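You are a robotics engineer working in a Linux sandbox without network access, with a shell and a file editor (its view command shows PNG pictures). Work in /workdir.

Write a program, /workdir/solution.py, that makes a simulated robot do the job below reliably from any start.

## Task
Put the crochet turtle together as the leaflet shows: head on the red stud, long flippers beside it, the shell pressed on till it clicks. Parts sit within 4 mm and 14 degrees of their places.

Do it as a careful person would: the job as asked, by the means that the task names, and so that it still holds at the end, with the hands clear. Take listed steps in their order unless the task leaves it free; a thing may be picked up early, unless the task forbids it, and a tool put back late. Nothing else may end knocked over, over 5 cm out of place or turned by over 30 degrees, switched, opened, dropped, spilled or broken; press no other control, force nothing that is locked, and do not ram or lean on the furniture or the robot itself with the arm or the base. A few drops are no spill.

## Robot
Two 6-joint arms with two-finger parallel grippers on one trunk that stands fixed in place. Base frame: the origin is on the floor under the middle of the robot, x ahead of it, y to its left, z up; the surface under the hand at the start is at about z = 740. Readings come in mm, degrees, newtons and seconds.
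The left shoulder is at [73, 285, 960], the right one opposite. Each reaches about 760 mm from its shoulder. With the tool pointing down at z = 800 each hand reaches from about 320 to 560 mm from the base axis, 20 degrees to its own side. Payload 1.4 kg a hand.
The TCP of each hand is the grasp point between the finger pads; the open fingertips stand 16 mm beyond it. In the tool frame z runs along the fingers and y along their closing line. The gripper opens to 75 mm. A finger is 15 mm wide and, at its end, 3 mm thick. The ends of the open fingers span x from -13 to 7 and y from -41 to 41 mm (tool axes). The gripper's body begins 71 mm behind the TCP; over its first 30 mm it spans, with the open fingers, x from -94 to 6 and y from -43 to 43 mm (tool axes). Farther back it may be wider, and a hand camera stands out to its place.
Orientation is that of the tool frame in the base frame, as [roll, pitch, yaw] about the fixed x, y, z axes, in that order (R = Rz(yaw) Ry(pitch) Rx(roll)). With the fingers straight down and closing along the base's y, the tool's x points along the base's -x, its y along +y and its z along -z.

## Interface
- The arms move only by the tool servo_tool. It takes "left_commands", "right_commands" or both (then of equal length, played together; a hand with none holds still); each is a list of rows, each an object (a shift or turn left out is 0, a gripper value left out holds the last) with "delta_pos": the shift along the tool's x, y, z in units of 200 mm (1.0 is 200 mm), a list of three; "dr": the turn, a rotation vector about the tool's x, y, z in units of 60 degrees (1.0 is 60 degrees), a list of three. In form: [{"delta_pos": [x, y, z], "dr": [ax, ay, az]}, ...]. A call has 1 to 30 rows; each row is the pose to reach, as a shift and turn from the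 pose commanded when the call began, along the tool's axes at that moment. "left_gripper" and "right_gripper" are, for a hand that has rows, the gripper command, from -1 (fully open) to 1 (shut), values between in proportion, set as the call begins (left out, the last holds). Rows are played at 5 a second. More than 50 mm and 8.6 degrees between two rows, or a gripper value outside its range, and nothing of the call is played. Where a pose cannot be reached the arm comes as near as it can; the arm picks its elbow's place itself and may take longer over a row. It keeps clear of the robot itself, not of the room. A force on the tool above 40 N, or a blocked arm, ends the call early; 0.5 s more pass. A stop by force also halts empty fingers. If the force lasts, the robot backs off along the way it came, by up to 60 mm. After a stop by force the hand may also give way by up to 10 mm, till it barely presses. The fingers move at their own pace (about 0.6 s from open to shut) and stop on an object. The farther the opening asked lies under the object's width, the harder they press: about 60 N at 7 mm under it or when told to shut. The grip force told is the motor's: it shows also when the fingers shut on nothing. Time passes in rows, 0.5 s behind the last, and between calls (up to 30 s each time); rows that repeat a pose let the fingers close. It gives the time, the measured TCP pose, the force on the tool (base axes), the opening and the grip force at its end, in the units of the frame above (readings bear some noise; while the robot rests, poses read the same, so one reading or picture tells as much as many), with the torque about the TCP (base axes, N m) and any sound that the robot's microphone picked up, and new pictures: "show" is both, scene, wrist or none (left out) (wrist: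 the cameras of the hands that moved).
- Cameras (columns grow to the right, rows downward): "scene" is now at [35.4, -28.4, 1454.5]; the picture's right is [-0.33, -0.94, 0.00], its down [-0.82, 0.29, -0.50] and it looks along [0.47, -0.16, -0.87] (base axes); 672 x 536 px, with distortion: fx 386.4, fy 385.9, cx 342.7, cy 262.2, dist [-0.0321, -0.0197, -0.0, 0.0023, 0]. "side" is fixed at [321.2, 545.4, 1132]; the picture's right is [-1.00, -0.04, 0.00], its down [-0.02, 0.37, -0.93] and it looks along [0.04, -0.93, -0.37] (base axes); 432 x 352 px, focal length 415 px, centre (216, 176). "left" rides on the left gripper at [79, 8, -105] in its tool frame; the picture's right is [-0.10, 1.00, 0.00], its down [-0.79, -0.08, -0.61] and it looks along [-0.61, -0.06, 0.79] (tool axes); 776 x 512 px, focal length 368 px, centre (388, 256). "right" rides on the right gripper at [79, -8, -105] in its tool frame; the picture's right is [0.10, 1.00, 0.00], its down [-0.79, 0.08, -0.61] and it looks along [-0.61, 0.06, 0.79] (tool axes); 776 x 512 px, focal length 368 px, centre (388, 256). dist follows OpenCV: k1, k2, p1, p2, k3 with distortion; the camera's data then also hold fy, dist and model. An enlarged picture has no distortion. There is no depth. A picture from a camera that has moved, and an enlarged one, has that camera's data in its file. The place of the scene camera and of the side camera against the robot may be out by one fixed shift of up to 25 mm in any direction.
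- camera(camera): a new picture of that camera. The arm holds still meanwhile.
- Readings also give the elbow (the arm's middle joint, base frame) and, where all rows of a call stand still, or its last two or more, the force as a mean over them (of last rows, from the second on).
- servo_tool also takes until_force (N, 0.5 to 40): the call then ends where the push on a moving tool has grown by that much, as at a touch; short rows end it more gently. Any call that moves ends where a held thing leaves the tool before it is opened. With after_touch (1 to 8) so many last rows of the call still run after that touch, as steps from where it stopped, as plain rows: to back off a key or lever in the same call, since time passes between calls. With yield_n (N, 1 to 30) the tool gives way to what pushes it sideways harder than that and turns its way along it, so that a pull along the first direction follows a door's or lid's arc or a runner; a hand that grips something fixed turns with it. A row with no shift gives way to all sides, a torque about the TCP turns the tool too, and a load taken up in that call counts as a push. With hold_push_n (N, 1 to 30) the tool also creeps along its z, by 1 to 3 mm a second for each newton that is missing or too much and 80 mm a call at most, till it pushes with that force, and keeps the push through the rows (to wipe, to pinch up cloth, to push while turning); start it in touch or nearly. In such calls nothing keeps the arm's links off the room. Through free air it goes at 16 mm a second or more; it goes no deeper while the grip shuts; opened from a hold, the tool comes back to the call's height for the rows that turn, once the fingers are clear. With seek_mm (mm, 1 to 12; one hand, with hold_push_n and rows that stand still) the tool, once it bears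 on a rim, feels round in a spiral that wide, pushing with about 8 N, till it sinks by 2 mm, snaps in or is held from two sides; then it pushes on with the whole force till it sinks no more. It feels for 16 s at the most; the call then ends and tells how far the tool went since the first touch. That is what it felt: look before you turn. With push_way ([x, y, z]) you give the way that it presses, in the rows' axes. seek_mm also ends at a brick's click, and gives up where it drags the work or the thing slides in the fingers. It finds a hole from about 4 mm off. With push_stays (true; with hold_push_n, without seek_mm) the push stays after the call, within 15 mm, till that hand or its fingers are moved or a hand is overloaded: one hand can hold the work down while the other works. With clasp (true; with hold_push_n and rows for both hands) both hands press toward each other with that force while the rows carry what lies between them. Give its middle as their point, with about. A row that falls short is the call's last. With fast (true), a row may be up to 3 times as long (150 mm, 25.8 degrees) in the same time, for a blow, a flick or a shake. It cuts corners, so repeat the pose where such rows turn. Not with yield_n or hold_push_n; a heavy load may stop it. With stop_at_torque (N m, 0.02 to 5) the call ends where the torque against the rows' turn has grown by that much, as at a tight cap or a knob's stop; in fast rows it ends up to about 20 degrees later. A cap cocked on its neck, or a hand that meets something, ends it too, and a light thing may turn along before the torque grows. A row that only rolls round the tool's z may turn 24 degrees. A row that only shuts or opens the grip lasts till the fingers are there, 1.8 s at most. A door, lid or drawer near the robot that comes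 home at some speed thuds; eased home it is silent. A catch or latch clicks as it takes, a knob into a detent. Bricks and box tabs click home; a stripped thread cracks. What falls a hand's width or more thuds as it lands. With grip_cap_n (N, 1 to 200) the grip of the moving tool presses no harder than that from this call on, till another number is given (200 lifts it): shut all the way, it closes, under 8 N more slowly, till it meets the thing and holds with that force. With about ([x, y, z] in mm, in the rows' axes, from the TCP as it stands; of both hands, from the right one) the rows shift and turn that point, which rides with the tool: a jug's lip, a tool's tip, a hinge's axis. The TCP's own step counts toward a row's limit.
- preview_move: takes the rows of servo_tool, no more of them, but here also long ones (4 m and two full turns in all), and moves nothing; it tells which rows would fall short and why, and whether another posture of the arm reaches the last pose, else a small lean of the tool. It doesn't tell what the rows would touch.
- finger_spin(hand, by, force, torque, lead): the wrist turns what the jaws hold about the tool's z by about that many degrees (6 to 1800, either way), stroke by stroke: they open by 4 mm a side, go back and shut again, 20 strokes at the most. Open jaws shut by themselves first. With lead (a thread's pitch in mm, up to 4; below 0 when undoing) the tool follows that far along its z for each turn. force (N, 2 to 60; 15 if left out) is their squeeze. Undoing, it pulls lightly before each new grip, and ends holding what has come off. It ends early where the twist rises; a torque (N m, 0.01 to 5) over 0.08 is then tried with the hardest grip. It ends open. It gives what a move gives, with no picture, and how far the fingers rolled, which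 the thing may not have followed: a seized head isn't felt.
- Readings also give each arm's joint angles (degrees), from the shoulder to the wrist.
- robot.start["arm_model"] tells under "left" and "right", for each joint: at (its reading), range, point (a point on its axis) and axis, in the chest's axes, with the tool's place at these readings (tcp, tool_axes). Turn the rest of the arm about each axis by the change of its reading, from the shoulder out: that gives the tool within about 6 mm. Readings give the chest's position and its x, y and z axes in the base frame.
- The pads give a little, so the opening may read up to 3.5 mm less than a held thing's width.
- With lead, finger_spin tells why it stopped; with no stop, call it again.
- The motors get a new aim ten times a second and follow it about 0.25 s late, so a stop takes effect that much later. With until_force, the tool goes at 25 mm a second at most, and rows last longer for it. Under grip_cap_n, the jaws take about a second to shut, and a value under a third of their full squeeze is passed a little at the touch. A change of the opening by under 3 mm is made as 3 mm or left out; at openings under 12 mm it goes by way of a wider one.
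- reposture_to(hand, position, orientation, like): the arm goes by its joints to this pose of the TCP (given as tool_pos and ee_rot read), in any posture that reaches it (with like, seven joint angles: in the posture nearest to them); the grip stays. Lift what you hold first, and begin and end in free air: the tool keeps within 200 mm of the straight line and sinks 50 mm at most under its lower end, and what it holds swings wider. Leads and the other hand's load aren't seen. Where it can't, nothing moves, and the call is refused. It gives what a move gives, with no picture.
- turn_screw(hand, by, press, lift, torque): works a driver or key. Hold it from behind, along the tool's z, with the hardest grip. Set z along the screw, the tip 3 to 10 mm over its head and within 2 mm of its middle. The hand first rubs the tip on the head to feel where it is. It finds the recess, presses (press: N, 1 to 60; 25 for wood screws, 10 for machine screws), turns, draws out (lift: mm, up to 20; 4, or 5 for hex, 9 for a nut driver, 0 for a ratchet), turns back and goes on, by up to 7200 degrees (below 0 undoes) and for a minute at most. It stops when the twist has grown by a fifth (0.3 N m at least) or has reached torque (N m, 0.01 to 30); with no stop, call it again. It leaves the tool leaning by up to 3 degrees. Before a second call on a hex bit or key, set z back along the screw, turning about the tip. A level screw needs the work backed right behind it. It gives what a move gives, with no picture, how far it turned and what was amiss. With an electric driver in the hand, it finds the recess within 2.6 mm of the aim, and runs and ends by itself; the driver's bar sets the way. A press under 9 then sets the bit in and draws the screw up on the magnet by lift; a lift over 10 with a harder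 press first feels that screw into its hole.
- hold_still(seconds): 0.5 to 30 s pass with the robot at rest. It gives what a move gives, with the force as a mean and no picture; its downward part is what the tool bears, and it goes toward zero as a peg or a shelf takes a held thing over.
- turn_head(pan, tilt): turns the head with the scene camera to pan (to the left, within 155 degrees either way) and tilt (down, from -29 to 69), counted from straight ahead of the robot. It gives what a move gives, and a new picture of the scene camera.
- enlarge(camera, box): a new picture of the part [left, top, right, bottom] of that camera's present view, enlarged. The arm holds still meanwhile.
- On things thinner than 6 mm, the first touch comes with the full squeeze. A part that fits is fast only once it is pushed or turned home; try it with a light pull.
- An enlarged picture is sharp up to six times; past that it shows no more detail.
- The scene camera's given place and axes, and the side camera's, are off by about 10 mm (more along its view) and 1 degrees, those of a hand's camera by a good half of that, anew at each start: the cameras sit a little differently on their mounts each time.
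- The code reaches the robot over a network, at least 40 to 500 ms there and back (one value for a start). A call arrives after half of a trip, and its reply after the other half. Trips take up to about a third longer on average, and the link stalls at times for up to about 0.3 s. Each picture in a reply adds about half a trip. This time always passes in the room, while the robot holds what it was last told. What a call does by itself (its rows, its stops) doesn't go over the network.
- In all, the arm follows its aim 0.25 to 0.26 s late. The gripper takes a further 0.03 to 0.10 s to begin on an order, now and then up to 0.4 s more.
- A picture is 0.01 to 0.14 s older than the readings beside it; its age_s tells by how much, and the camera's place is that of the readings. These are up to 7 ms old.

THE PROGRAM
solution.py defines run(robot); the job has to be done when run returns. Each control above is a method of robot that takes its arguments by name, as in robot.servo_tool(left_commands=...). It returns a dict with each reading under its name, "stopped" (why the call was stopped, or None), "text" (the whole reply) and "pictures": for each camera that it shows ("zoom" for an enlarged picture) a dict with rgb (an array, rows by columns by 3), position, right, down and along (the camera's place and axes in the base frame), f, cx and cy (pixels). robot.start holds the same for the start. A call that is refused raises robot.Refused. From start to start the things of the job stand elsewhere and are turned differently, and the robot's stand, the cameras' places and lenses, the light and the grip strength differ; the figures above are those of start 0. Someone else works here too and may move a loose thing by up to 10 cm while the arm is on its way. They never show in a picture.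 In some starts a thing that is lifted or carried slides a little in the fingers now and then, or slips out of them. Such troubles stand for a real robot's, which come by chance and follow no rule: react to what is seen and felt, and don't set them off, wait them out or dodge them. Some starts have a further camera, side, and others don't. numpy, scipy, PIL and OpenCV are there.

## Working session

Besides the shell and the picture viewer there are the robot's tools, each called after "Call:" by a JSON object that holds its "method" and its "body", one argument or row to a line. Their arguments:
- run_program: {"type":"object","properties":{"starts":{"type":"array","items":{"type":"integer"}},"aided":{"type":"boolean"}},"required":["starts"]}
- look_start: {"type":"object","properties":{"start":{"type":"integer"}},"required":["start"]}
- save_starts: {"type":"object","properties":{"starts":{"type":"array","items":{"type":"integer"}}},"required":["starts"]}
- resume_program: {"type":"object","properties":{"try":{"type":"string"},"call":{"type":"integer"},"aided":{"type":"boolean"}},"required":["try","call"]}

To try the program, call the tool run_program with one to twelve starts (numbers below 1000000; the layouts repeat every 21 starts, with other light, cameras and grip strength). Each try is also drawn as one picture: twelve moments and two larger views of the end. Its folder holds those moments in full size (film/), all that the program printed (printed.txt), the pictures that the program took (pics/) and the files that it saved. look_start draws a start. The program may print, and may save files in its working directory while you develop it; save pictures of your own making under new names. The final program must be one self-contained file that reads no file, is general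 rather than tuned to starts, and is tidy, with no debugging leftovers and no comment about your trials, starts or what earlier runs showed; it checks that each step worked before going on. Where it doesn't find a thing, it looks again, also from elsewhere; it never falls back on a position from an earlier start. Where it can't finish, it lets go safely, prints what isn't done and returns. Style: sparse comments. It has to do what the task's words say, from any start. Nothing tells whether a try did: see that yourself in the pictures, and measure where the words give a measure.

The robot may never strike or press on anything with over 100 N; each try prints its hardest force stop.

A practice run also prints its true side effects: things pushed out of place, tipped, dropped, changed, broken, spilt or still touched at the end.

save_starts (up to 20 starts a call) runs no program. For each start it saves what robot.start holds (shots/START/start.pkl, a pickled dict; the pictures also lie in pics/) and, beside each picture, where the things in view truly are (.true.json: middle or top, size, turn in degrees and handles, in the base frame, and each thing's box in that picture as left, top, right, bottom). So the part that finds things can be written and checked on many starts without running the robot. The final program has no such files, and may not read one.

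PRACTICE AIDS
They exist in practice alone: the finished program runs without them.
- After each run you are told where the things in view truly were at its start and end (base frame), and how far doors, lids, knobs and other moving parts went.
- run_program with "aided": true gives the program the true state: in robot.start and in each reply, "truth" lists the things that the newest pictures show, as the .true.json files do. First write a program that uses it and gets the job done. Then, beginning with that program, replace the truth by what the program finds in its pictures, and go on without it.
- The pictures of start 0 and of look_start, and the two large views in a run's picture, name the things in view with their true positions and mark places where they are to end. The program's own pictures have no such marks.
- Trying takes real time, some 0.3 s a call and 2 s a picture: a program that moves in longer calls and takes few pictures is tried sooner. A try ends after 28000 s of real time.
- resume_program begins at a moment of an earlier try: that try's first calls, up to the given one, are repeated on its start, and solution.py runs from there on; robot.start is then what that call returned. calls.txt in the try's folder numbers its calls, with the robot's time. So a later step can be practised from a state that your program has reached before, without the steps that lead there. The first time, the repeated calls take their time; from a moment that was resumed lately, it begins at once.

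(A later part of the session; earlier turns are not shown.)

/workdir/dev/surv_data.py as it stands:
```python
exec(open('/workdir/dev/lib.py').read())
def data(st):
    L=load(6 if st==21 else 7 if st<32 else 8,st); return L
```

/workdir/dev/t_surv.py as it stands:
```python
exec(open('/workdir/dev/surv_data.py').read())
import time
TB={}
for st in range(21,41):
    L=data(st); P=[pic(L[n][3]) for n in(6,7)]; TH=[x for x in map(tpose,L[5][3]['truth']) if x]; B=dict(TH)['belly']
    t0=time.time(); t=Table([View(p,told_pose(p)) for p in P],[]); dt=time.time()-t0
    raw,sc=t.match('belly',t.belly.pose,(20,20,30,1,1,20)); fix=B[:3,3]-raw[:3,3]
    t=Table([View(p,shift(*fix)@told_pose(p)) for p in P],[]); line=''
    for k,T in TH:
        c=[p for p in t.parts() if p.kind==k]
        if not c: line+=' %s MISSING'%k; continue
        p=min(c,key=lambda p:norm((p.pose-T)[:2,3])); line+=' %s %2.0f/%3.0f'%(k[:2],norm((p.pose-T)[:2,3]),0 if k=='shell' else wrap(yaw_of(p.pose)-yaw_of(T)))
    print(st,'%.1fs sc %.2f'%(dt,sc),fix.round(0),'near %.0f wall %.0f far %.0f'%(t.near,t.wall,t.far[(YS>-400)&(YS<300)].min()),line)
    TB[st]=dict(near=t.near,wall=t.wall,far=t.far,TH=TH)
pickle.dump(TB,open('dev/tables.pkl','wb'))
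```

```bash
cd /workdir && export OMP_NUM_THREADS=1 OPENBLAS_NUM_THREADS=1 && timeout 500 python dev/t_surv.py 2>&1 | cut -c1-220 | tail -22; python -m pyflakes solution.py 2>/dev/null | head
```

```text
21 1.4s sc 0.62 [13. -8. -7.] near 242 wall -580 far 634  be  0/ -1 he  1/ -3 ta  3/ -2 lo  4/ -1 sh  3/  0 lo  3/ -1 sh  4/  1 sh  5/  0
22 1.4s sc 0.66 [10.  6.  3.] near 240 wall -532 far 620  be  0/ -1 he  3/  0 ta  2/  1 lo  2/ -0 sh  1/  1 lo  3/ -1 sh  3/  2 sh  4/  0
23 1.0s sc 0.72 [ 10.  -3. -20.] near 242 wall -432 far 636  be  0/  0 he  2/  2 ta  1/ -0 lo  2/ -1 sh  1/ -0 lo  2/  1 sh  1/  0 sh  4/  0
24 1.1s sc 0.62 [-0. -5.  2.] near 188 wall -486 far 570  be  0/  1 he  7/  2 ta  5/ -1 lo  9/  3 sh  5/ -1 lo  2/ -0 sh  3/  3 sh  5/  0
25 1.1s sc 0.62 [-11. -16.  -1.] near 238 wall -582 far 634  be  0/ -0 he  1/  1 ta  2/ -2 lo  1/  0 sh  1/  0 lo  2/ -1 sh  1/ -1 sh  2/  0
26 1.1s sc 0.64 [-17. -28.  -4.] near 192 wall -434 far 580  be  0/  1 he  3/ -0 ta  6/  1 lo  6/  2 sh  3/ -0 lo  4/  3 sh  5/ -1 sh  3/  0
27 1.1s sc 0.68 [ 14.  15. -25.] near 188 wall -480 far 574  be  0/ -1 he  8/  1 ta  3/ -1 lo  5/ -1 sh  2/ -1 lo  7/  0 sh  5/ -1 sh 10/  0
28 1.3s sc 0.66 [  9.  15. -16.] near 288 wall -588 far 678  be  0/ -0 he  2/ -0 ta  2/ -3 lo  3/  1 sh  1/  1 lo  2/  1 sh  1/ -0 sh  1/  0
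29 0.9s sc 0.68 [8. 8. 7.] near 240 wall -482 far 636  be  0/  0 he  1/ -1 ta  1/  0 lo  1/  0 sh  1/  0 lo  3/ -2 sh  1/  0 sh  3/  0
30 1.1s sc 0.62 [ -1.  -9. -12.] near 240 wall -534 far 636  be  0/ -0 he  1/ -1 ta  2/ -2 lo  1/  1 sh  1/  1 lo  3/  1 sh  2/  1 sh  2/  0
31 1.0s sc 0.69 [11.  2. -2.] near 188 wall -534 far 578  be  0/  1 he  5/  1 ta  4/ -0 lo  4/  1 sh  4/  1 lo  0/  0 sh  3/  1 sh  3/  0
32 1.1s sc 0.70 [18. 19. -3.] near 184 wall -534 far 536  be  0/ -0 he  2/ -1 ta  2/  2 lo  1/  1 sh  2/ -0 lo  1/ -1 sh  1/ -1 sh  1/  0
33 1.1s sc 0.66 [ 36.   5. -10.] near 196 wall -438 far 580  be  0/ -0 he  2/  3 ta  2/ -3 lo  4/ -0 sh  3/  1 lo  2/ -2 sh  2/  2 sh  3/  0
34 1.1s sc 0.61 [  7. -19. -20.] near 240 wall -432 far 626  be  0/  0 he  3/  0 ta  1/ -2 lo  2/ -2 sh  1/ -3 lo  2/ -0 sh  2/ -2 sh  5/  0
35 1.0s sc 0.64 [ 24. -10.   1.] near 194 wall -482 far 572  be  0/ -1 he  4/ -4 ta  2/  1 lo  4/ -1 sh  6/ -1 lo  4/ -2 sh  2/  1 sh  5/  0
36 1.1s sc 0.59 [  2. -16.  -8.] near 238 wall -480 far 632  be  0/ -0 he  2/ -3 ta  2/ -1 lo  3/ -0 sh  0/ -1 lo  2/ -1 sh  1/ -1 sh  4/  0
37 1.3s sc 0.69 [ 7. -0.  5.] near 192 wall -434 far 578  be  0/ -0 he  1/  1 ta  1/  1 lo  2/  2 sh  1/  1 lo  2/ -1 sh  1/  0 sh  3/  0
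38 1.1s sc 0.64 [-15.  -3. -13.] near 240 wall -434 far 634  be  0/ -0 he  2/  2 ta  1/ -0 lo  2/ -0 sh  0/ -0 lo  3/  1 sh  2/  0 sh  3/  0
39 1.2s sc 0.62 [  2. -16.  -9.] near 240 wall -578 far 634  be  0/  0 he  3/  2 ta  3/ -2 lo  4/ -1 sh  4/  0 lo  3/ -1 sh  3/ -2 sh  5/  0
40 1.1s sc 0.69 [-13.  17.  -6.] near 282 wall -580 far 680  be  0/ -0 he  5/  1 ta  1/  0 lo  0/ -1 sh  0/ -0 lo  2/  1 sh  3/ -1 sh  5/  0
```

Call:
{"method": "run_program", "body": {
  "starts": [20,43,44,46,47,48]
}}

```text
start 20: the program ran to its end; ended at 889 s after 583 calls; force stops 0; side effects: none; picture: runs/015_start20/film.png
truly, at the start (base frame, mm): turtle belly middle [472.0, -140.0, 757.0], turned 25.0 degrees; turtle head middle [335.0, -232.0, 758.0], turned 95.0 degrees; turtle tail middle [479.0, 128.0, 748.0], turned 159.0 degrees; long flipper middle [326.0, 166.0, 749.0], turned 108.0 degrees; short flipper middle [414.0, 26.0, 750.0], turned 87.0 degrees; long flipper middle [292.0, -357.0, 749.0], turned -69.0 degrees; short flipper middle [320.0, -99.0, 750.0], turned -161.0 degrees; turtle shell middle [480.0, -355.0, 770.0], turned -51.0 degrees; skein middle [365.0, 415.0, 753.0], turned -60.0 degrees; leaflet middle [689.0, -230.0, 873.0], turned -90.0 degrees; skein middle [445.0, 415.0, 753.0], turned -20.0 degrees
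truly, at the end (base frame, mm): turtle belly middle [374.0, -25.0, 757.0], turned -23.0 degrees; turtle head middle [441.0, -52.0, 759.0], turned -20.0 degrees; turtle tail middle [312.0, 1.0, 748.0], turned 157.0 degrees; long flipper middle [394.0, -102.0, 749.0], turned -73.0 degrees; short flipper middle [314.0, -54.0, 750.0], turned -155.0 degrees; long flipper middle [443.0, 15.0, 749.0], turned 29.0 degrees; short flipper middle [354.0, 38.0, 750.0], turned 109.0 degrees; turtle shell middle [374.0, -25.0, 792.0], turned 32.0 degrees; skein middle [365.0, 415.0, 753.0], turned -60.0 degrees; skein middle [445.0, 415.0, 753.0], turned -20.0 degrees; skein middle [525.0, 415.0, 753.0], turned 20.0 degrees; teal kit box right front ear middle [304.0, 510.0, 741.0], turned to -0.0 degrees (shut 90.0, open 0.0)
truly, parts that move: teal kit box right front ear turns from 90 (shut) to 0 (open) degrees: -0 at the start, -0 to -0 on the way, -0 at the end; teal kit box right side turns from 90 (shut) to 0 (open) degrees: 0 at the start, 0 to 0 on the way, 0 at the end; teal kit box right back ear turns from 90 (shut) to 0 (open) degrees: 0 at the start, 0 to 0 on the way, 0 at the end; teal kit box right lid wing turns from 90 (shut) to 0 (open) degrees: 0 at the start, 0 to 0 on the way, 0 at the end
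0 19
[540]  sight right belly 0.65 [ 1.2 -0.3  0.1 -0.   0.6  0.2] z 0.2 tilt 0.5
[542]  inspect ('head', 0) 0.69 0.57 [ 0.3  0.5 -0.3 -1.8  0.2  2.3]
[542]  inspect ('long', 54) 0.69 0.69 [-1.   0.2  0.9 -0.9  0.2 -1.4]
[542]  inspect ('long', -54) 0.69 0.86 [-0.9  0.1 -0.8 -0.4 -0.2  3.6]
[542]  inspect ('short', 130) 0.69 0.72 [-0.   0.3  0.5  0.8 -0.   0.5]
[542]  inspect ('short', -130) 0.69 0.58 [-0.1  0.1  1.2  1.3 -0.2 -2.9]
[542]  inspect ('tail', 180) 0.69 0.81 [-0.6  0.3  1.   1.   1.8 -2. ]
[542]  travel right 1 0 20
[544]  sight right shell 0.74 [-0.9 -5.6 -0.8 -0.4  0.2 -6.4] z -0.8 tilt 0.5
[546]  sight right shell 0.69 [ 0.7  0.5 -0.1  0.  -0.1  0.3] z -0.8 tilt 0.4
[549]  at grasp [-0.9  0.2 -0.3 -0.2 -0.3 -0. ] [1.8, -0.7, 0.1]
[550]  gripped 26.9 [-0.1  0.3  1.6 -0.2 -0.   0.2]
[552]    load 0.72 [-0.1  0.3 -0.1  0.3  0.3 -0. ] 26.9
[552]  travel right 4 0 20
[556]    load 0.58 [ 0.2 -0.1 -0.3  0.1 -0.1 -0.1] 26.9
[556]   shell 0.78 belly [-2.   0.2 -0.   0.  -0.   0.3] rel [  2.4  -2.5  57.5  -0.5   0.2 102. ]
[559]    load 0.59 [-0.1  0.1  0.   0.2  0.1 -0.3] 26.9
[559]   shell 0.74 belly [ 0.1  0.6 -0.1  0.1 -0.  -0. ] rel [ -0.2  -1.2  39.7  -0.5   0.7 102. ]
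[563]    load 0.57 [ 0.1 -0.  -0.  -0.  -0.2 -0. ] 26.9
[563]   shell 0.79 belly [-0.4 -0.7  0.  -0.1  0.  -0. ] rel [  0.2   1.7  39.9  -0.4   0.5 102. ]
[565]    load 0.59 [-0.   0.   0.   0.1 -0.  -0.2] 26.9
[565]   shell 0.78 belly [ 0.3  0.6  0.1  0.1  0.  -0. ] rel [ -1.2  -0.8  38.   -0.4   1.  101.8]
[566]    step [-1.2 -0.1 37.6] [-0.9, -0.8, 0.3]
[567]    step [-0.8 -0.2 33.9] [-0.8, -1.7, -0.3]
[568]    step [ 0.  -0.4 33.3] [-1.9, -2.2, 0.6]
[569]    step [ 0.1 -0.2 31.6] [-1.6, -1.9, 0.2]
[570]    load 0.58 [ 0.  0.  0. -0. -0. -0.] 26.9
[570]   shell 0.78 belly [ 0.5  0.  -0.1  0.1  0.  -0.1] rel [ -0.5   0.2  31.8  -0.7   1.2 101.8]
[571]    step [-0.4  0.  31.8] [-1.6, -1.5, 0.0]
[572]    step [-0.5  0.6 30.5] [3.6, 2.6, -0.7]
[573]    load 0.58 [ 0.   0.   0.   0.1 -0.1  0.2] 26.9
[573]   shell 0.79 belly [-0.5  0.3  0.3  0.1 -0.   0.1] rel [ -0.3   0.4  30.3  -0.6   1.5 102.1]
[574]   press [ 0.4 -0.5 27.9] [0.1, -0.3, 0.8] False
[575]   press [ 0.5 -0.4 24. ] [-0.1, 0.2, 1.4] False
[576]   press [ 0.5 -0.1 23.2] [1.3, -0.2, 4.9] False
[577]   press [ 0.6 -0.4 22.5] [0.7, 1.3, 5.4] False
[578] HEARD snap
[578]   press [ 0.3 -0.7 21.8] [1.7, 0.8, 6.9] True
[582]  closed 0.68 0.65 [-0.   0.3 23.8 -0.4  1.  96.6]
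[582]  travel right 1 0 30
The turtle is finished.

start 43: the program ran to its end; ended at 552 s after 375 calls; force stops 0; side effects: none; picture: runs/015_start43/film.png
truly, at the start (base frame, mm): turtle belly middle [456.0, -68.0, 757.0], turned -135.0 degrees; turtle head middle [335.0, -282.0, 758.0], turned 17.0 degrees; turtle tail middle [599.0, 19.0, 748.0], turned 90.0 degrees; long flipper middle [320.0, 16.0, 749.0], turned 68.0 degrees; short flipper middle [416.0, 101.0, 750.0], turned 40.0 degrees; long flipper middle [418.0, -301.0, 749.0], turned -94.0 degrees; short flipper middle [308.0, -84.0, 750.0], turned -177.0 degrees; turtle shell middle [529.0, -371.0, 770.0], turned -76.0 degrees; leaflet middle [728.0, -242.0, 873.0], turned -92.0 degrees
truly, at the end (base frame, mm): turtle belly middle [432.0, -46.0, 757.0], turned -81.0 degrees; turtle head middle [443.0, -117.0, 759.0], turned -82.0 degrees; turtle tail middle [423.0, 20.0, 748.0], turned 97.0 degrees; long flipper middle [503.0, -83.0, 749.0], turned -28.0 degrees; short flipper middle [476.0, 4.0, 750.0], turned 48.0 degrees; long flipper middle [376.0, -102.0, 749.0], turned -136.0 degrees; short flipper middle [375.0, -12.0, 750.0], turned 149.0 degrees; turtle shell middle [432.0, -46.0, 792.0], turned -13.0 degrees; skein middle [415.0, 465.0, 753.0], turned -60.0 degrees; skein middle [495.0, 465.0, 753.0], turned -20.0 degrees
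truly, parts that move: teal kit box right side turns from 90 (shut) to 0 (open) degrees: 0 at the start, 0 to 0 on the way, 0 at the end

[333]    step [-0.9 -1.1 37.9] [-3.4, -1.1, -0.4]
[334]    step [ 0.9  0.3 36.1] [-1.7, -1.4, 0.2]
[335]    step [ 2.   0.9 34.9] [2.2, 2.0, 1.6]
[336]    step [ 1.8  1.2 34.8] [2.5, 1.4, 2.5]
[337]    load 0.57 [-0.   0.   0.   0.   0.  -0.6] 26.0
[337]   shell 0.75 belly [ 0.3 -0.3 -0.6 -0.   0.   0. ] rel [ -1.4   2.   35.5   0.8  -1.4 140. ]
[338]    step [ 2.2  1.  35.8] [7.3, 4.3, 3.6]
[339]    step [ 1.4  1.6 35.5] [2.9, 1.2, 3.0]
[340]    step [ 1.2  1.9 35.5] [2.7, 0.9, 3.0]
[341]    step [ 1.2  0.7 35.4] [3.3, 1.1, 3.1]
[342]    load 0.58 [ 0.   0.   0.1 -0.  -0.  -0.5] 26.0
[342]   shell 0.76 belly [ 0.6 -0.8 -0.2 -0.1 -0.  -0. ] rel [ -1.4   1.9  35.6   2.4  -3.1 139.5]
[343]    step [ 1.8  1.2 35.8] [2.0, 0.8, 3.5]
[344]    step [ 1.8  0.8 35.8] [2.6, 1.4, 3.2]
[345]    step [ 1.9  0.6 35.7] [2.4, 2.1, 4.3]
[346]    step [ 1.2  1.2 35.7] [2.8, 2.1, 3.8]
[347]    load 0.58 [ 0.   0.  -0.   0.  -0.  -0.3] 26.0
[347]   shell 0.73 belly [ 0.2 -0.7  0.  -0.  -0.  -0. ] rel [ -1.4   1.7  35.7   3.5  -4.1 139.2]
[348]    step [ 1.3  1.3 35.7] [2.6, 1.7, 4.4]
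[349]    step [ 1.1  0.6 35.8] [1.8, 2.2, 4.4]
[350]    step [ 1.2  0.2 35.8] [2.6, 2.6, 3.8]
[351]    step [ 1.2  0.2 35.7] [3.3, 2.0, 3.8]
[352]    load 0.55 [ 0.   0.  -0.   0.   0.  -0.2] 26.0
[352]   shell 0.70 belly [ 1.  -0.4 -0.1 -0.  -0.  -0.1] rel [ -1.2   1.3  35.8   4.3  -4.9 138.9]
[352]  MISSED
[356]    load 0.61 [ 0.  -0.  -0.1 -0.   0.  -0.1] 26.0
[356]   shell 0.73 belly [-2.   1.2  0.3  0.1  0.1  0.1] rel [  1.8  -1.3  40.7  -0.4  -0.6 140.6]
[359]    load 0.59 [-0.   0.   0.  -0.  -0.  -0.2] 26.0
[359]   shell 0.71 belly [-0.3 -0.2  0.1  0.   0.   0. ] rel [ -0.4   0.5  39.9  -0.5  -0.6 140.5]
[360]    step [ 0.5  0.5 37.6] [0.8, -0.3, 1.1]
[361]    step [-0.8 -0.7 33.1] [-0.4, 0.1, 0.7]
[362]    step [ 0.1  0.2 31.2] [-0.3, 0.2, 0.6]
[363]    step [-0.7 -0.3 29.3] [1.2, 0.4, 0.0]
[364]    load 0.66 [-0.   0.   0.1  0.1 -0.1  0. ] 26.0
[364]   shell 0.77 belly [-0.1  0.4  0.1  0.1  0.  -0.1] rel [ -0.   -1.3  29.4  -0.4  -0.3 140.5]
[365]   press [-1.  -0.4 26. ] [-1.2, -0.6, 0.3] False
[366]   press [-0.6 -0.4 23.6] [-0.7, -0.4, 1.9] False
[367]   press [-0.5  0.3 23.3] [2.9, 2.4, 4.4] False
[368]   press [-0.2 -0.3 22.7] [3.5, 3.4, 6.2] False
[369]   press [-0.9  0.4 22.1] [1.7, 1.3, 7.3] False
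[370] HEARD snap
[370]   press [-0.2 -0.3 20.6] [1.6, 0.4, 10.9] True
[374]  closed 0.66 0.63 [ -0.4  -1.4  24.1   0.3  -0.2 141.1]
[374]  travel right 1 0 34
The turtle is finished.

start 44: the program ran to its end; ended at 466 s after 316 calls; force stops 0; side effects: none; picture: runs/015_start44/film.png
truly, at the start (base frame, mm): turtle belly middle [444.0, 16.0, 757.0], turned -84.0 degrees; turtle head middle [343.0, -334.0, 758.0], turned 114.0 degrees; turtle tail middle [577.0, 11.0, 748.0], turned -5.0 degrees; long flipper middle [339.0, 202.0, 749.0], turned -21.0 degrees; short flipper middle [563.0, 157.0, 750.0], turned -125.0 degrees; long flipper middle [390.0, -128.0, 749.0], turned 89.0 degrees; short flipper middle [308.0, 29.0, 750.0], turned 148.0 degrees; turtle shell middle [522.0, -246.0, 770.0], turned -167.0 degrees; leaflet middle [739.0, -80.0, 873.0], turned -90.0 degrees
truly, at the end (base frame, mm): turtle belly middle [369.0, -82.0, 757.0], turned -89.0 degrees; turtle head middle [370.0, -154.0, 759.0], turned -90.0 degrees; turtle tail middle [368.0, -14.0, 748.0], turned 91.0 degrees; long flipper middle [305.0, -130.0, 749.0], turned -143.0 degrees; short flipper middle [420.0, -39.0, 750.0], turned 41.0 degrees; long flipper middle [434.0, -128.0, 749.0], turned -35.0 degrees; short flipper middle [317.0, -40.0, 750.0], turned 141.0 degrees; turtle shell middle [369.0, -82.0, 792.0], turned -87.0 degrees
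, 0.4, 0.2]
[273]    step [-0.9 -1.2  7.7] [-0.9, -1.5, 0.1]
[274]    load 0.87 [-0.4 -0.   0.7 -0.6  0.3  0.1] 20.0
[274]   see 0.92 eye [-1.1  0.5  8.2  0.3  1.3  0.5] belly [ 0.3 -0.3  0.1 -0.   0.1  0. ]
[278]  inspect ('tail', 180) 0.71 0.77 [-0.2 -0.   1.5 -0.9  1.2  0.6]
[278]  travel right 1 0 34
[281] survey [('belly', [361.0, -79.0], -89), ('shell', [515.0, -243.0], 0)] [('head', 0), ('long', 54), ('long', -54), ('short', 130), ('short', -130), ('tail', 180)]
[281] MOVE right ('shell', 320, 0, 0) [361.  -79.2] 80 shell
[281]  travel right 1 0 30
[283]  sight right belly 0.64 [ 4.8 -3.7 -0.2 -0.5  0.4 -0.7] z 0.1 tilt 0.5
[285]  inspect ('head', 0) 0.65 0.53 [-0.1  0.8 -0.9  0.1  0.3 -2.5]
[285]  inspect ('long', 54) 0.65 0.76 [-1.3 -1.   0.8  0.7  0.8  0.2]
[285]  inspect ('long', -54) 0.65 0.73 [ 0.3 -0.3 -0.  -0.4 -0.1 -0.3]
[285]  inspect ('short', 130) 0.65 0.72 [-0.3 -0.3  0.8 -0.5 -1.2  0.3]
[285]  inspect ('short', -130) 0.65 0.84 [-0.1  0.5  1.   1.1 -0.3 -0.3]
[285]  inspect ('tail', 180) 0.65 0.79 [-0.6  0.6  1.8 -0.5 -1.2  0.3]
[285]  travel right 1 0 15
[287]  sight right shell 0.76 [-0.4 -2.8 -0.3 -0.2  0.3 -6.9] z -0.3 tilt 0.3
[289]  sight right shell 0.67 [ 0.  -0.5 -0.3  0.1 -0.1 -0.8] z -0.5 tilt 0.2
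[292]  at grasp [ 0.5 -1.   0.7  0.2  0.1  0.2] [0.3, -0.4, 0.3]
[293]  gripped 26.8 [-0.1 -1.2  0.7 -0.  -0.1  0.2]
[295]    load 0.71 [-1.  -0.6 -0.4  0.1 -0.  -0.3] 26.8
[295]  travel right 5 0 31
[298]    load 0.61 [ 0.2 -0.1 -0.4 -0.  -0.   0. ] 26.8
[298]   shell 0.70 belly [ 0.5  0.3  0.6  0.  -0.   0. ] rel [  0.8  -1.3  54.4   0.8  -0.3 169.2]
[301]    load 0.61 [-0.   0.   0.1  0.   0.1  0. ] 26.8
[301]   shell 0.71 belly [ 0.1 -0.4 -0.5 -0.1 -0.1 -0.1] rel [  0.4  -0.2  41.4   1.9  -1.2 170.1]
[302]    step [ 0.2  0.6 39.2] [0.4, 0.1, 1.1]
[303]    step [-0.2 -0.1 35.3] [0.5, 0.1, 0.3]
[304]    step [-0.8  0.5 31.9] [-1.8, -1.3, -0.7]
[305]    step [ 0.1 -0.1 29.5] [0.2, 0.4, 0.4]
[306]    load 0.6 [-0.  -0.   0.1 -0.1 -0.1  0.2] 26.8
[306]   shell 0.78 belly [ 0.4 -0.2 -0.2 -0.1  0.  -0.1] rel [  0.1  -0.1  29.8   2.   -1.5 170.2]
[307]   press [ 0.2  0.5 27.7] [-0.1, 0.0, -0.5] False
[308]   press [ 0.6 -0.4 23.9] [1.9, 2.0, 2.8] False
[309]   press [ 0.1 -0.1 22.9] [0.4, 0.6, 4.7] False
[310]   press [ 0.4 -0.3 22.4] [0.5, -0.1, 7.4] False
[311] HEARD snap
[311]   press [ 0.9 -0.7 21.9] [6.4, 5.4, 8.6] True
[315]  closed 0.68 0.67 [  0.6  -0.6  23.3   1.7  -0.2 163.7]
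[315]  travel right 1 0 34
The turtle is finished.

start 46: the program ran to its end; ended at 490 s after 352 calls; force stops 0; side effects: none; picture: runs/015_start46/film.png
truly, at the start (base frame, mm): turtle belly middle [367.0, -229.0, 757.0], turned -102.0 degrees; turtle head middle [332.0, -383.0, 758.0], turned -42.0 degrees; turtle tail middle [540.0, 80.0, 748.0], turned -120.0 degrees; long flipper middle [324.0, 89.0, 749.0], turned 104.0 degrees; short flipper middle [380.0, -23.0, 750.0], turned 143.0 degrees; long flipper middle [422.0, -370.0, 749.0], turned -94.0 degrees; short flipper middle [284.0, -104.0, 750.0], turned 85.0 degrees; turtle shell middle [543.0, -357.0, 770.0], turned -52.0 degrees
truly, at the end (base frame, mm): turtle belly middle [396.0, -145.0, 757.0], turned -37.0 degrees; turtle head middle [454.0, -187.0, 759.0], turned -36.0 degrees; turtle tail middle [341.0, -105.0, 748.0], turned 144.0 degrees; long flipper middle [395.0, -224.0, 749.0], turned -91.0 degrees; short flipper middle [331.0, -160.0, 750.0], turned -167.0 degrees; long flipper middle [471.0, -121.0, 749.0], turned 18.0 degrees; short flipper middle [392.0, -78.0, 750.0], turned 93.0 degrees; turtle shell middle [396.0, -145.0, 792.0], turned -102.0 degrees; skein middle [415.0, 415.0, 753.0], turned -60.0 degrees; skein middle [495.0, 415.0, 753.0], turned -20.0 degrees; teal kit box right front ear middle [354.0, 510.0, 741.0], turned to -0.0 degrees (shut 90.0, open 0.0)
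truly, parts that move: teal kit box right front ear turns from 90 (shut) to 0 (open) degrees: -0 at the start, -0 to -0 on the way, -0 at the end; teal kit box right side turns from 90 (shut) to 0 (open) degrees: 0 at the start, 0 to 0 on the way, 0 at the end; teal kit box right back ear turns from 90 (shut) to 0 (open) degrees: 0 at the start, 0 to 0 on the way, 0 at the end
1] [0.7, 0.6, 0.9]
[306]    step [ 0.2 -0.   7.6] [1.0, 0.7, 0.5]
[307]    load 0.7 [ 0.   0.  -0.1 -1.  -0.2  0.2] 19.9
[307]   see 0.84 eye [-0.5 -0.1  7.7  0.8  1.   0.5] belly [-0.4  0.1 -0.1 -0.1 -0.   0.1]
[311]  inspect ('tail', 180) 0.63 0.64 [-0.   0.4 -0.3 -0.3  0.6  0. ]
[311]  travel right 1 0 31
[315] survey [('belly', [394.0, -142.0], -37), ('shell', [541.0, -355.0], 0)] [('head', 0), ('long', 54), ('long', -54), ('short', 130), ('short', -130), ('tail', 180)]
[315] MOVE right ('shell', 80, 0, 0) [ 394.1 -141.6] -50 shell
[315]  travel right 1 0 29
[317]  sight right belly 0.55 [-1.1 -1.3  0.4 -0.6  0.4  0.7] z 0.8 tilt 0.6
[319]  inspect ('head', 0) 0.56 0.45 [-0.4  0.5  0.3 -0.1  0.2 -0.5]
[319]  inspect ('long', 54) 0.56 0.59 [-2.1 -0.4  1.   0.3 -0.   0.7]
[319]  inspect ('long', -54) 0.56 0.68 [-0.8 -0.4  0.8  1.1  1.4 -0.2]
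[319]  inspect ('short', 130) 0.56 0.64 [-0.7  0.2  1.   0.1 -0.5 -0.3]
[319]  inspect ('short', -130) 0.56 0.56 [ 0.5  0.1  0.6  0.5 -0.2 -0.5]
[319]  inspect ('tail', 180) 0.56 0.71 [ 0.1  1.   0.6 -0.1  1.5 -0.2]
[319]  travel right 1 0 15
[321]  sight right shell 0.61 [ 3.8 -2.5  1.1 -0.6  0.   4.5] z 1.1 tilt 0.6
[323]  sight right shell 0.64 [-0.3  0.5 -1.1  0.5  0.3  0.3] z -0.0 tilt 0.3
[328]  at grasp [ 0.5  0.2  0.2 -0.4  0.1 -0. ] [-1.9, 0.3, 0.0]
[329]  gripped 26.5 [ 0.2  0.1  0.1 -0.4  0.1 -0. ]
[331]    load 0.6 [ 0.3  1.   0.2 -0.3 -0.  -0.1] 26.5
[331]  travel right 5 0 30
[334]    load 0.57 [-0.   0.1 -0.1 -0.3 -0.  -0.1] 26.5
[334]   shell 0.74 belly [ 0.1  0.4  0.3  0.1 -0.1 -0.1] rel [ -0.4  -2.6  55.4  -0.4  -0.  -13.9]
[337]    load 0.54 [-0.   0.   0.   0.1  0.  -0.1] 26.5
[337]   shell 0.71 belly [-0.1  0.2 -0.4 -0.   0.  -0. ] rel [  0.   -0.7  41.2   0.8  -0.4 -14. ]
[338]    step [ 0.4 -0.2 39.2] [0.9, 0.9, -0.1]
[339]    step [ 1.1  0.4 35.4] [0.4, 0.0, 0.7]
[340]    step [-0.1 -0.  32.4] [-0.3, 0.3, 0.6]
[341]    step [ 0.4 -0.8 29.7] [-0.9, -1.1, 0.4]
[342]    load 0.53 [-0.1 -0.1  0.1  0.   0.1  0.1] 26.5
[342]   shell 0.68 belly [ 0.6 -0.9 -0.4 -0.1  0.1 -0.1] rel [ -0.    0.3  30.2   1.1  -0.4 -13.9]
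[343]   press [-0.7  1.2 25.6] [1.3, 0.7, -0.7] False
[344]   press [-0.2  0.6 24.3] [1.3, 0.4, 1.6] False
[345]   press [-0.5  1.2 23.5] [1.4, 0.4, 4.2] False
[346]   press [-0.3  0.9 22.9] [0.7, 0.1, 5.5] False
[347] HEARD snap
[347]   press [-0.3  1.  22.4] [3.1, -0.3, 8.2] True
[351]  closed 0.55 0.64 [-0.2 -1.  23.4  0.4  0.2 -7.9]
[351]  travel right 1 0 31
The turtle is finished.

start 47: the program ran to its end; ended at 568 s after 410 calls; force stops 0; side effects: none; picture: runs/015_start47/film.png
truly, at the start (base frame, mm): turtle belly middle [447.0, -50.0, 757.0], turned -94.0 degrees; turtle head middle [286.0, -57.0, 758.0], turned 166.0 degrees; turtle tail middle [422.0, 247.0, 748.0], turned -160.0 degrees; long flipper middle [305.0, 255.0, 749.0], turned 84.0 degrees; short flipper middle [401.0, 85.0, 750.0], turned 178.0 degrees; long flipper middle [326.0, -174.0, 749.0], turned 123.0 degrees; short flipper middle [260.0, 110.0, 750.0], turned -98.0 degrees; turtle shell middle [488.0, -240.0, 770.0], turned -108.0 degrees; skein middle [365.0, 565.0, 753.0], turned -60.0 degrees; leaflet middle [689.0, 380.0, 873.0], turned -90.0 degrees; skein middle [445.0, 565.0, 753.0], turned -20.0 degrees; skein middle [525.0, 565.0, 753.0], turned 20.0 degrees; leaflet middle [698.0, -70.0, 873.0], turned -91.0 degrees
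truly, at the end (base frame, mm): turtle belly middle [362.0, -23.0, 757.0], turned -18.0 degrees; turtle head middle [430.0, -45.0, 759.0], turned -16.0 degrees; turtle tail middle [297.0, -2.0, 748.0], turned 162.0 degrees; long flipper middle [427.0, 23.0, 749.0], turned 35.0 degrees; short flipper middle [337.0, 39.0, 750.0], turned 112.0 degrees; long flipper middle [386.0, -100.0, 749.0], turned -73.0 degrees; short flipper middle [304.0, -58.0, 750.0], turned -148.0 degrees; turtle shell middle [362.0, -23.0, 792.0], turned -68.0 degrees
truly, parts that move: teal kit box right front ear turns from 90 (shut) to 0 (open) degrees: -0 at the start, -0 to -0 on the way, -0 at the end; teal kit box right side turns from 90 (shut) to 0 (open) degrees: 0 at the start, 0 to 0 on the way, 0 at the end; teal kit box right back ear turns from 90 (shut) to 0 (open) degrees: 0 at the start, 0 to 0 on the way, 0 at the end
  see 0.88 eye [-0.7  0.4  7.4 -0.1  0.7 -0.2] belly [-0.4 -0.1 -0.3 -0.   0.   0. ]
[365]  inspect ('tail', 180) 0.61 0.64 [-0.6  0.3  1.8 -1.1  0.6  0.3]
[365]  travel right 1 0 29
[369] survey [('belly', [364.0, -20.0], -18), ('shell', [489.0, -235.0], 0)] [('head', 0), ('long', 54), ('long', -54), ('short', 130), ('short', -130), ('tail', 180)]
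[369] MOVE right ('shell', 0, 0, 0) [364.4 -20.2] 40 shell
[369]  travel right 1 0 20
[371]  sight right belly 0.54 [3.4 1.6 0.5 0.1 0.5 0. ] z 0.7 tilt 0.4
[373]  inspect ('head', 0) 0.60 0.43 [-0.4 -0.4  0.8 -0.7  0.4  1.9]
[373]  inspect ('long', 54) 0.60 0.66 [-1.7 -0.3  0.6  0.9  0.2 -0.5]
[373]  inspect ('long', -54) 0.60 0.76 [ 0.  -1.   1.2 -0.4  0.9  0.4]
[373]  inspect ('short', 130) 0.60 0.78 [-0.2  0.1 -0.1  1.5 -0.8 -0.4]
[373]  inspect ('short', -130) 0.60 0.57 [ 0.3 -0.4  0.1  0.3 -0.3  0.3]
[373]  inspect ('tail', 180) 0.60 0.78 [ 0.1  1.1  1.2  1.3  0.5 -0.7]
[373]  travel right 1 0 16
[375]  sight right shell 0.69 [ 2.8 -5.1  0.1 -0.2  0.2 -6.5] z 0.1 tilt 0.3
[377]  sight right shell 0.67 [ 0.3  0.1 -0.6  0.  -0.1 -0.1] z -0.5 tilt 0.2
[379]  at grasp [ 0.2 -1.  -0.8 -0.3  0.1 -0.2] [-4.2, 1.0, 0.0]
[380]  gripped 26.4 [ 0.5 -0.6  0.1 -0.2  0.1 -0.1]
[382]    load 0.69 [-0.9 -0.5 -0.3  0.1  0.3 -0.2] 26.4
[382]  travel right 4 0 20
[386]    load 0.61 [ 0.2  0.  -0.3  0.1  0.1  0. ] 26.4
[386]   shell 0.74 belly [ 0.4 -0.2 -0.1 -0.   0.  -0. ] rel [ 0.3 -1.  57.5  0.3 -0.4 58.4]
[392]    load 0.53 [-0.   0.1  0.1  0.1 -0.  -0.3] 26.4
[392]   shell 0.77 belly [ 1.4 -0.8 -0.   0.  -0.  -0.2] rel [-0.9  1.6 40.2 -0.2  0.3 58.4]
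[395]    load 0.59 [-0.1  0.   0.1  0.   0.1 -0.3] 26.4
[395]   shell 0.73 belly [ 0.7 -0.4  0.2  0.  -0.1 -0.1] rel [-1.3  0.  39.  -0.3  0.7 58.3]
[396]    step [ 0.1  0.7 37.7] [1.1, -0.2, 0.9]
[397]    step [-0.2 -0.1 33.6] [1.8, 1.9, 0.0]
[398]    step [ 0.5  0.2 30.7] [-0.7, 0.8, 0.7]
[399]    load 0.56 [ 0.1  0.  -0.   0.1 -0.1 -0.3] 26.4
[399]   shell 0.76 belly [-0.   0.4 -0.5  0.1  0.  -0. ] rel [ 0.4  0.  31.3 -0.2  0.5 58. ]
[400]   press [-0.  -0.4 27.2] [-0.5, -0.1, 0.3] False
[401]   press [-0.2 -0.8 24.1] [0.1, -0.2, 0.2] False
[402]   press [-0.2 -0.3 23.7] [1.8, 2.5, 3.9] False
[403]   press [-0.3 -0.2 23.2] [1.7, 2.5, 6.8] False
[404]   press [-0.2 -0.2 22.8] [-0.2, 0.6, 8.0] False
[405] HEARD snap
[405]   press [-0.6 -0.1 21.6] [1.7, 1.6, 9.2] True
[409]  closed 0.65 0.71 [ 0.1 -0.3 23.3  0.   0.6 58.2]
[409]  travel right 1 0 29
The turtle is finished.

start 48: the program ran to its end; ended at 702 s after 428 calls; force stops 0; side effects: none; picture: runs/015_start48/film.png
truly, at the start (base frame, mm): turtle belly middle [503.0, 196.0, 757.0], turned -175.0 degrees; turtle head middle [261.0, -279.0, 758.0], turned 8.0 degrees; turtle tail middle [395.0, 0.0, 748.0], turned -97.0 degrees; long flipper middle [252.0, 140.0, 749.0], turned 33.0 degrees; short flipper middle [464.0, 69.0, 750.0], turned -114.0 degrees; long flipper middle [370.0, -205.0, 749.0], turned -177.0 degrees; short flipper middle [283.0, -12.0, 750.0], turned 113.0 degrees; turtle shell middle [459.0, -354.0, 770.0], turned -78.0 degrees; skein middle [365.0, 515.0, 753.0], turned -60.0 degrees; skein middle [445.0, 515.0, 753.0], turned -20.0 degrees; leaflet middle [689.0, 330.0, 873.0], turned -90.0 degrees; skein middle [525.0, 515.0, 753.0], turned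 20.0 degrees; teal kit box right front ear middle [303.0, 610.0, 741.0], turned to -0.0 degrees (shut 90.0, open 0.0); teal kit box right side middle [398.0, 610.0, 741.0], turned to 0.0 degrees (shut 90.0, open 0.0)
truly, at the end (base frame, mm): turtle belly middle [393.0, -61.0, 757.0], turned -86.0 degrees; turtle head middle [397.0, -133.0, 759.0], turned -88.0 degrees; turtle tail middle [390.0, 6.0, 748.0], turned 91.0 degrees; long flipper middle [460.0, -104.0, 749.0], turned -32.0 degrees; short flipper middle [442.0, -16.0, 750.0], turned 42.0 degrees; long flipper middle [331.0, -112.0, 749.0], turned -140.0 degrees; short flipper middle [338.0, -22.0, 750.0], turned 145.0 degrees; turtle shell middle [393.0, -61.0, 792.0], turned -58.0 degrees; skein middle [365.0, 515.0, 753.0], turned -60.0 degrees; skein middle [445.0, 515.0, 753.0], turned -20.0 degrees
truly, parts that move: teal kit box right front ear turns from 90 (shut) to 0 (open) degrees: -0 at the start, -0 to -0 on the way, -0 at the end; teal kit box right side turns from 90 (shut) to 0 (open) degrees: 0 at the start, 0 to 0 on the way, 0 at the end; teal kit box right back ear turns from 90 (shut) to 0 (open) degrees: 0 at the start, 0 to 0 on the way, 0 at the end; teal kit box right lid wing turns from 90 (shut) to 0 (open) degrees: 0 at the start, 0 to 0 on the way, 0 at the end
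0.5, -0.5, 0.0]
[384]    step [-0.7  0.6 10.5] [-1.5, 3.5, -0.3]
[385]    step [-0.1  0.6  6.5] [-1.1, 2.0, 1.1]
[386]    load 0.78 [-0.1  0.1  0.2  1.3  0.2 -0. ] 30.9
[386]   see 0.82 eye [-0.8 -0.3  7.  -0.4  0.3  0.4] belly [ 0.2 -0.5 -0.4 -0.2 -0.1 -0.1]
[390]  inspect ('long', -54) 0.70 0.53 [-0.6 -0.3  1.  -0.5  1.2  0.3]
[390]  travel left 1 0 32
[394] survey [('belly', [391.0, -59.0], -87), ('shell', [455.0, -354.0], 0)] [('head', 0), ('long', 54), ('short', 130), ('short', -130), ('tail', 180), ('long', -54)]
[394] MOVE right ('shell', 20, 0, 0) [391.2 -58.7] 20 shell
[394]  travel right 1 0 22
[396]  sight right belly 0.63 [-1.5  1.6 -0.4 -0.5  0.   0.4] z -0.2 tilt 0.4
[398]  inspect ('head', 0) 0.67 0.54 [-1.   0.5  1.5 -0.5 -1.7 -3.5]
[398]  inspect ('long', 54) 0.67 0.75 [-1.2 -0.3  1.4  2.   0.5 -0.1]
[398]  inspect ('long', -54) 0.67 0.71 [ 0.  -0.1  0.4 -0.6  0.3 -0.3]
[398]  inspect ('short', 130) 0.67 0.69 [-0.8 -0.4  0.6  0.8 -0.3 -1.6]
[398]  inspect ('short', -130) 0.67 0.71 [-0.4  0.6 -0.6  1.2 -0.4  1.3]
[398]  inspect ('tail', 180) 0.67 0.75 [-0.7  0.2 -0.7  0.4 -1.2 -3.1]
[398]  travel right 1 0 26
[400]  sight right shell 0.7 [ 1.4 -1.7  0.1 -0.4  0.4  6. ] z 0.1 tilt 0.6
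[402]  sight right shell 0.68 [ 0.2 -0.4 -0.8 -0.  -0.3 -1. ] z -0.7 tilt 0.5
[405]  at grasp [ 0.5 -0.5 -0.8  0.1 -0.3 -0.1] [0.7, 0.0, 0.9]
[406]  gripped 26.7 [ 0.8 -0.3 -0.4 -0.  -0.2 -0.1]
[408]    load 0.68 [-0.6 -0.5 -0.4  0.   0.4 -0.2] 26.7
[408]  travel right 5 0 23
[411]    load 0.59 [ 0.2  0.2 -0.4 -0.1 -0.2 -0.2] 26.7
[411]   shell 0.70 belly [ 0.4 -0.1  0.6  0.   0.1 -0.1] rel [ -0.3  -0.1  56.3  -0.   -0.4 106.5]
[414]    load 0.58 [-0.2 -0.   0.1  0.1  0.3  0.1] 26.7
[414]   shell 0.69 belly [ 0.2  0.2 -0.   0.1 -0.  -0.1] rel [ -0.4  -0.4  40.   -0.2  -0.  106.7]
[415]    step [-0.7  1.  36.7] [-3.7, -2.7, 0.4]
[416]    step [ 0.4  1.  34.7] [2.3, 1.4, 1.4]
[417]    step [ 0.4 -0.8 30.4] [2.2, 1.9, 1.2]
[418]    load 0.56 [ 0.   0.   0.1 -0.1 -0.2  0.1] 26.7
[418]   shell 0.63 belly [ 1.2  0.8 -0.2 -0.  -0.  -0.2] rel [ -0.6  -0.4  30.7   0.1  -0.4 106.7]
[419]   press [-1.   1.  27.2] [3.4, 2.2, 0.5] False
[420]   press [-0.6 -0.1 23.6] [-0.5, 0.0, -0.1] False
[421]   press [-0.6  0.3 22.9] [0.7, 1.1, 2.7] False
[422]   press [-0.6  0.3 22.5] [1.3, 1.5, 5.2] False
[423] HEARD snap
[423]   press [-0.2  0.2 21.6] [3.7, 3.0, 6.9] True
[427]  closed 0.65 0.66 [  0.1  -0.5  22.7   0.3  -0.4 106.4]
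[427]  travel right 1 0 31
The turtle is finished.
```

```bash
cd /workdir && cat > dev/brief.sh <<'E'
#!/bin/sh
for d in /workdir/runs/$1_start*; do echo == $d; grep -E "${2:-MOVE|Trouble|MISSED|SHORT|SLID|HEARD|LOOK|closed|finished|Not fit|calibrate|Error}" $d/printed.txt | cut -c1-170; done
E
chmod +x dev/brief.sh; dev/brief.sh 015
```

```text
== /workdir/runs/015_start20
[3] calibrate left 0.5632679031241844 [  85.3    4.8 -116.4]
[5] calibrate left 0.6862897759457195 [  85.3    4.7 -116.3]
[7] calibrate right 0.5599626320322665 [  82.7  -10.8 -116.8]
[9] calibrate right 0.6428270067145987 [  82.9  -10.6 -116.7]
[20] MOVE left ('short', 180, 0, 0) [236. -40.] 90 None
[42] MOVE right ('belly', 0, 0, 0) [384. -20.] -24 None
[62] MOVE right ('short', 180, 0, 0) [ 259. -115.] -60 None
[81] MOVE right ('head', 0, 0, 0) [381.9 -22.6] -23 ('head', 0)
[117]  MISSED
[139] MOVE right ('long', 0, 0, 0) [234.  60.] 60 None
[163] MOVE left ('long', 0, 0, 0) [381.1 -23.9] -24 ('long', 54)
[205] MOVE left ('long', 180, 0, 0) [255.  60.] 90 None
Trouble: the long flipper isn't where it was seen
[210] MOVE right ('long', 0, 0, 0) [378.5 -24. ] -24 ('long', -54)
[214] SHORT out of reach, approached as far as the arm can: row 3 (row 3: the arm can't take that pose from this posture; short by 4.0 mm and 0.0 degrees)
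[225] SHORT out of reach, approached as far as the arm can: row 3 (row 3: the arm can't take that pose from this posture; short by 10.0 mm and 0.0 degrees)
[245] MOVE right ('short', 0, 0, 0) [380.  -22.4] -24 ('short', 130)
[275] MOVE right ('short', 0, 0, 0) [232. -63.] -60 None
[297] MOVE left ('short', 0, 0, 0) [380.3 -21. ] -23 ('short', -130)
[325] MOVE left ('tail', 180, 0, 0) [328. 112.] 150 None
[347] MOVE right ('tail', 0, 0, 0) [374.5 -19.6] -23 ('tail', 180)
[385] MOVE right ('shell', 0, 0, 0) [376.4 -19.3] 40 shell
[429]  MISSED
Trouble: the limbs weren't seen round the shell
[446] MOVE right ('shell', 340, 0, 0) [374.  -23.1] 60 shell
Trouble: not all the limbs sit in their places
[454] MOVE right ('tail', 0, 0, 0) [375.8 -26.9] -24 ('tail', 180)
[485] MOVE right ('shell', 20, 0, 0) [376.1 -22.2] 20 shell
Trouble: not all the limbs sit in their places
[492] MOVE right ('short', 0, 0, 0) [376.9 -22.2] -23 ('short', 130)
[538] MOVE right ('shell', 320, 0, 0) [377.3 -22.2] 80 shell
[578] HEARD snap
[582]  closed 0.68 0.65 [-0.   0.3 23.8 -0.4  1.  96.6]
The turtle is finished.
== /workdir/runs/015_start43
[3] calibrate left 0.6256656111753739 [  84.2   12.5 -109.9]
[4] calibrate right 0.71280276816609 [  77.    -6.9 -102.3]
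[14] MOVE right ('belly', 60, 0, 0) [416. -40.] -80 None
[36] MOVE right ('head', 0, 0, 0) [416.3 -39.5] -81 ('head', 0)
[67] MOVE right ('long', 0, 0, 0) [415.9 -41. ] -81 ('long', 54)
[93] MOVE right ('long', 0, 0, 0) [266.  14.] 60 None
[115] MOVE left ('long', 0, 0, 0) [418.4 -41.7] -81 ('long', -54)
[159] MOVE left ('short', 0, 0, 0) [421.5 -42.3] -81 ('short', 130)
[187] MOVE left ('short', 180, 0, 0) [274. -63.] 90 None
[209] MOVE right ('short', 0, 0, 0) [427.5 -42.3] -81 ('short', -130)
[248] MOVE left ('tail', 0, 0, -12) [299.  37.] 60 None
[255] SHORT out of reach, approached as far as the arm can: row 3 (row 3: the arm can't take that pose from this posture; short by 5.0 mm and 0.0 degrees)
[257] SHORT out of reach, approached as far as the arm can: row 1 (row 1: the arm can't take that pose from this posture; short by 4.0 mm and 0.0 degrees)
[259] SHORT out of reach, approached as far as the arm can: row 1 (row 1: the arm can't take that pose from this posture; short by 5.0 mm and 0.0 degrees)
[262]    SLID 0.51 [-3.1  4.5 -2.5 -1.8 -5.2 -2.8] 19.2
[265]    SLID 0.7 [-0.7 -0.4 -0.9  2.  -4.3  1.4] 19.2
[273] MOVE right ('tail', 0, 0, 0) [428.1 -40.6] -81 ('tail', 180)
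[310] MOVE right ('shell', 300, 0, 0) [424.2 -40.2] 60 shell
[352]  MISSED
[370] HEARD snap
[374]  closed 0.66 0.63 [ -0.4  -1.4  24.1   0.3  -0.2 141.1]
The turtle is finished.
== /workdir/runs/015_start44
[3] calibrate left 0.6378973113541617 [  86.7    8.3 -110. ]
[4] calibrate right 0.6641125255703917 [  80.2   -7.6 -106.9]
[14] MOVE right ('long', 0, 0, 0) [ 374. -242.] -60 None
Trouble: the long flipper isn't where it was seen
[19] MOVE left ('long', 180, 0, 0) [349.  83.] 150 None
[39] MOVE left ('belly', 120, 0, 0) [364. -80.] -88 None
[61] MOVE right ('head', 0, 0, 0) [365.3 -78.9] -89 ('head', 0)
[94] MOVE right ('long', 0, 0, 0) [364.5 -79. ] -89 ('long', 54)
[123] MOVE left ('long', 0, 0, 0) [363.1 -79.1] -89 ('long', -54)
[160] MOVE left ('short', 0, 0, 0) [362.7 -78.2] -89 ('short', 130)
[198] MOVE right ('short', 0, 0, 0) [363.5 -77.2] -89 ('short', -130)
[233] MOVE left ('tail', 0, -30, 0) [472. -67.] -60 None
[254] MOVE right ('tail', 0, 0, 0) [362.  -77.7] -89 ('tail', 180)
[281] MOVE right ('shell', 320, 0, 0) [361.  -79.2] 80 shell
[311] HEARD snap
[315]  closed 0.68 0.67 [  0.6  -0.6  23.3   1.7  -0.2 163.7]
The turtle is finished.
== /workdir/runs/015_start46
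[3] calibrate left 0.642583953697858 [  80.1    8.9 -103.8]
[4] calibrate right 0.5802327690235078 [  80.9  -16.4 -115.1]
[14] MOVE left ('short', 180, 0, 0) [432.  81.] 60 None
Trouble: the short flipper isn't where it was seen
[19] MOVE right ('belly', 20, 0, 0) [ 396. -140.] -40 None
[39] MOVE right ('head', 0, 0, 0) [ 401.  -144.3] -36 ('head', 0)
[70] MOVE right ('long', 0, 0, 0) [ 401.3 -144.3] -36 ('long', 54)
[111] MOVE right ('long', 0, 0, 0) [ 400.3 -145.1] -36 ('long', -54)
[150] MOVE right ('short', 0, 0, 0) [ 398.2 -143.1] -36 ('short', 130)
[190] MOVE left ('short', 180, 0, 0) [430.   8.] 60 None
[211] MOVE left ('short', 0, 0, 0) [ 396.1 -143.8] -36 ('short', -130)
[255] MOVE left ('tail', 0, 0, 0) [403.  56.] -60 None
[279] MOVE right ('tail', 0, 0, 0) [ 395.4 -142.9] -37 ('tail', 180)
[315] MOVE right ('shell', 80, 0, 0) [ 394.1 -141.6] -50 shell
[347] HEARD snap
[351]  closed 0.55 0.64 [-0.2 -1.  23.4  0.4  0.2 -7.9]
The turtle is finished.
== /workdir/runs/015_start47
[3] calibrate left 0.7558011871465494 [ 71.8   7.3 -95.3]
[4] calibrate right 0.5593247853010517 [  85.7   -4.3 -118.2]
[6] calibrate right 0.6720906506766187 [  85.7   -4.3 -118.1]
[17] MOVE right ('head', 180, 0, 0) [ 267. -190.] -60 None
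[39] MOVE right ('belly', 20, 0, 0) [368. -20.] -16 None
[59] MOVE right ('head', 0, 0, 0) [370.5 -20. ] -17 ('head', 0)
[95]  MISSED
[125]  MISSED
[146] MOVE left ('long', 0, 0, 0) [369.1 -22.1] -18 ('long', 54)
[160]    SLID 0.65 [ 0.1  0.1 -0.2  4.2  0.1 -0.6] 31.0
[189] MOVE right ('long', 0, 0, 0) [367.2 -21.3] -18 ('long', -54)
[225] MOVE left ('short', 180, 0, 0) [365. 108.] 150 None
[244] MOVE right ('short', 0, 0, 0) [366.3 -22.4] -18 ('short', 130)
[280] MOVE left ('short', 0, 0, 0) [366.9 -20.6] -18 ('short', -130)
[317] MOVE left ('tail', 180, 0, 0) [263.  60.] 90 None
[339] MOVE right ('tail', 0, 0, 0) [363.5 -20.4] -18 ('tail', 180)
[369] MOVE right ('shell', 0, 0, 0) [364.4 -20.2] 40 shell
[405] HEARD snap
[409]  closed 0.65 0.71 [ 0.1 -0.3 23.3  0.   0.6 58.2]
The turtle is finished.
== /workdir/runs/015_start48
[3] calibrate left 0.5679083475414111 [  70.1   -0.4 -105.2]
[5] calibrate left 0.6514301020812434 [  70.1   -0.2 -105.1]
[7] calibrate right 0.6624231210485827 [  80.5   -7.5 -104.7]
[17] MOVE right ('tail', 180, 0, 0) [355.  75.] 150 None
[38] MOVE left ('belly', 140, 0, 0) [392. -60.] -88 None
[59] MOVE right ('head', 0, 0, 0) [393.2 -58.1] -89 ('head', 0)
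[88] MOVE right ('long', 0, 0, 0) [394.9 -58.6] -89 ('long', 54)
[94] SHORT out of reach, approached as far as the arm can: row 1 (row 1: the arm can't take that pose from this posture; short by 4.0 mm and 0.0 degrees)
[95] SHORT out of reach, approached as far as the arm can: row 2 (row 2: joint 4 at its end (1 is at the shoulder); short by 5.0 mm and 0.0 degrees)
[101] SHORT out of reach, approached as far as the arm can: row 1 (row 1: the arm can't take that pose from this posture; short by 10.0 mm and 1.0 degrees)
Trouble: the right arm fell short
Trouble: no clear way for the right hand was found
Trouble: no clear way for the right hand was found
[105] SHORT out of reach, approached as far as the arm can: row 4 (row 4: joint 4 at its end (1 is at the shoulder); short by 9.0 mm and 0.0 degrees)
[109] MOVE right ('long', 0, 0, 0) [395.4 -57.5] -89 ('long', 54)
[150] MOVE right ('long', 180, 0, 0) [257. -48.] -90 None
[171] MOVE left ('long', 0, 0, 0) [396.3 -55.1] -89 ('long', -54)
[216] MOVE left ('short', 0, 0, 0) [394.7 -56.7] -89 ('short', 130)
[246] MOVE right ('short', 0, 0, 0) [394.  -57.4] -89 ('short', -130)
[276] MOVE right ('tail', 0, 0, 0) [394.4 -55.2] -89 ('tail', 180)
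[319] MOVE right ('shell', 0, 0, 0) [393.  -58.4] 40 shell
Trouble: not all the limbs sit in their places
[326] MOVE right ('short', 0, 0, 0) [393.4 -57.7] -86 ('short', -130)
[358] MOVE right ('shell', 340, 0, 0) [392.6 -59.5] 60 shell
Trouble: not all the limbs sit in their places
[365] MOVE left ('long', 0, 0, 0) [392.5 -57.6] -86 ('long', -54)
[394] MOVE right ('shell', 20, 0, 0) [391.2 -58.7] 20 shell
[423] HEARD snap
[427]  closed 0.65 0.66 [  0.1  -0.5  22.7   0.3  -0.4 106.4]
The turtle is finished.
```

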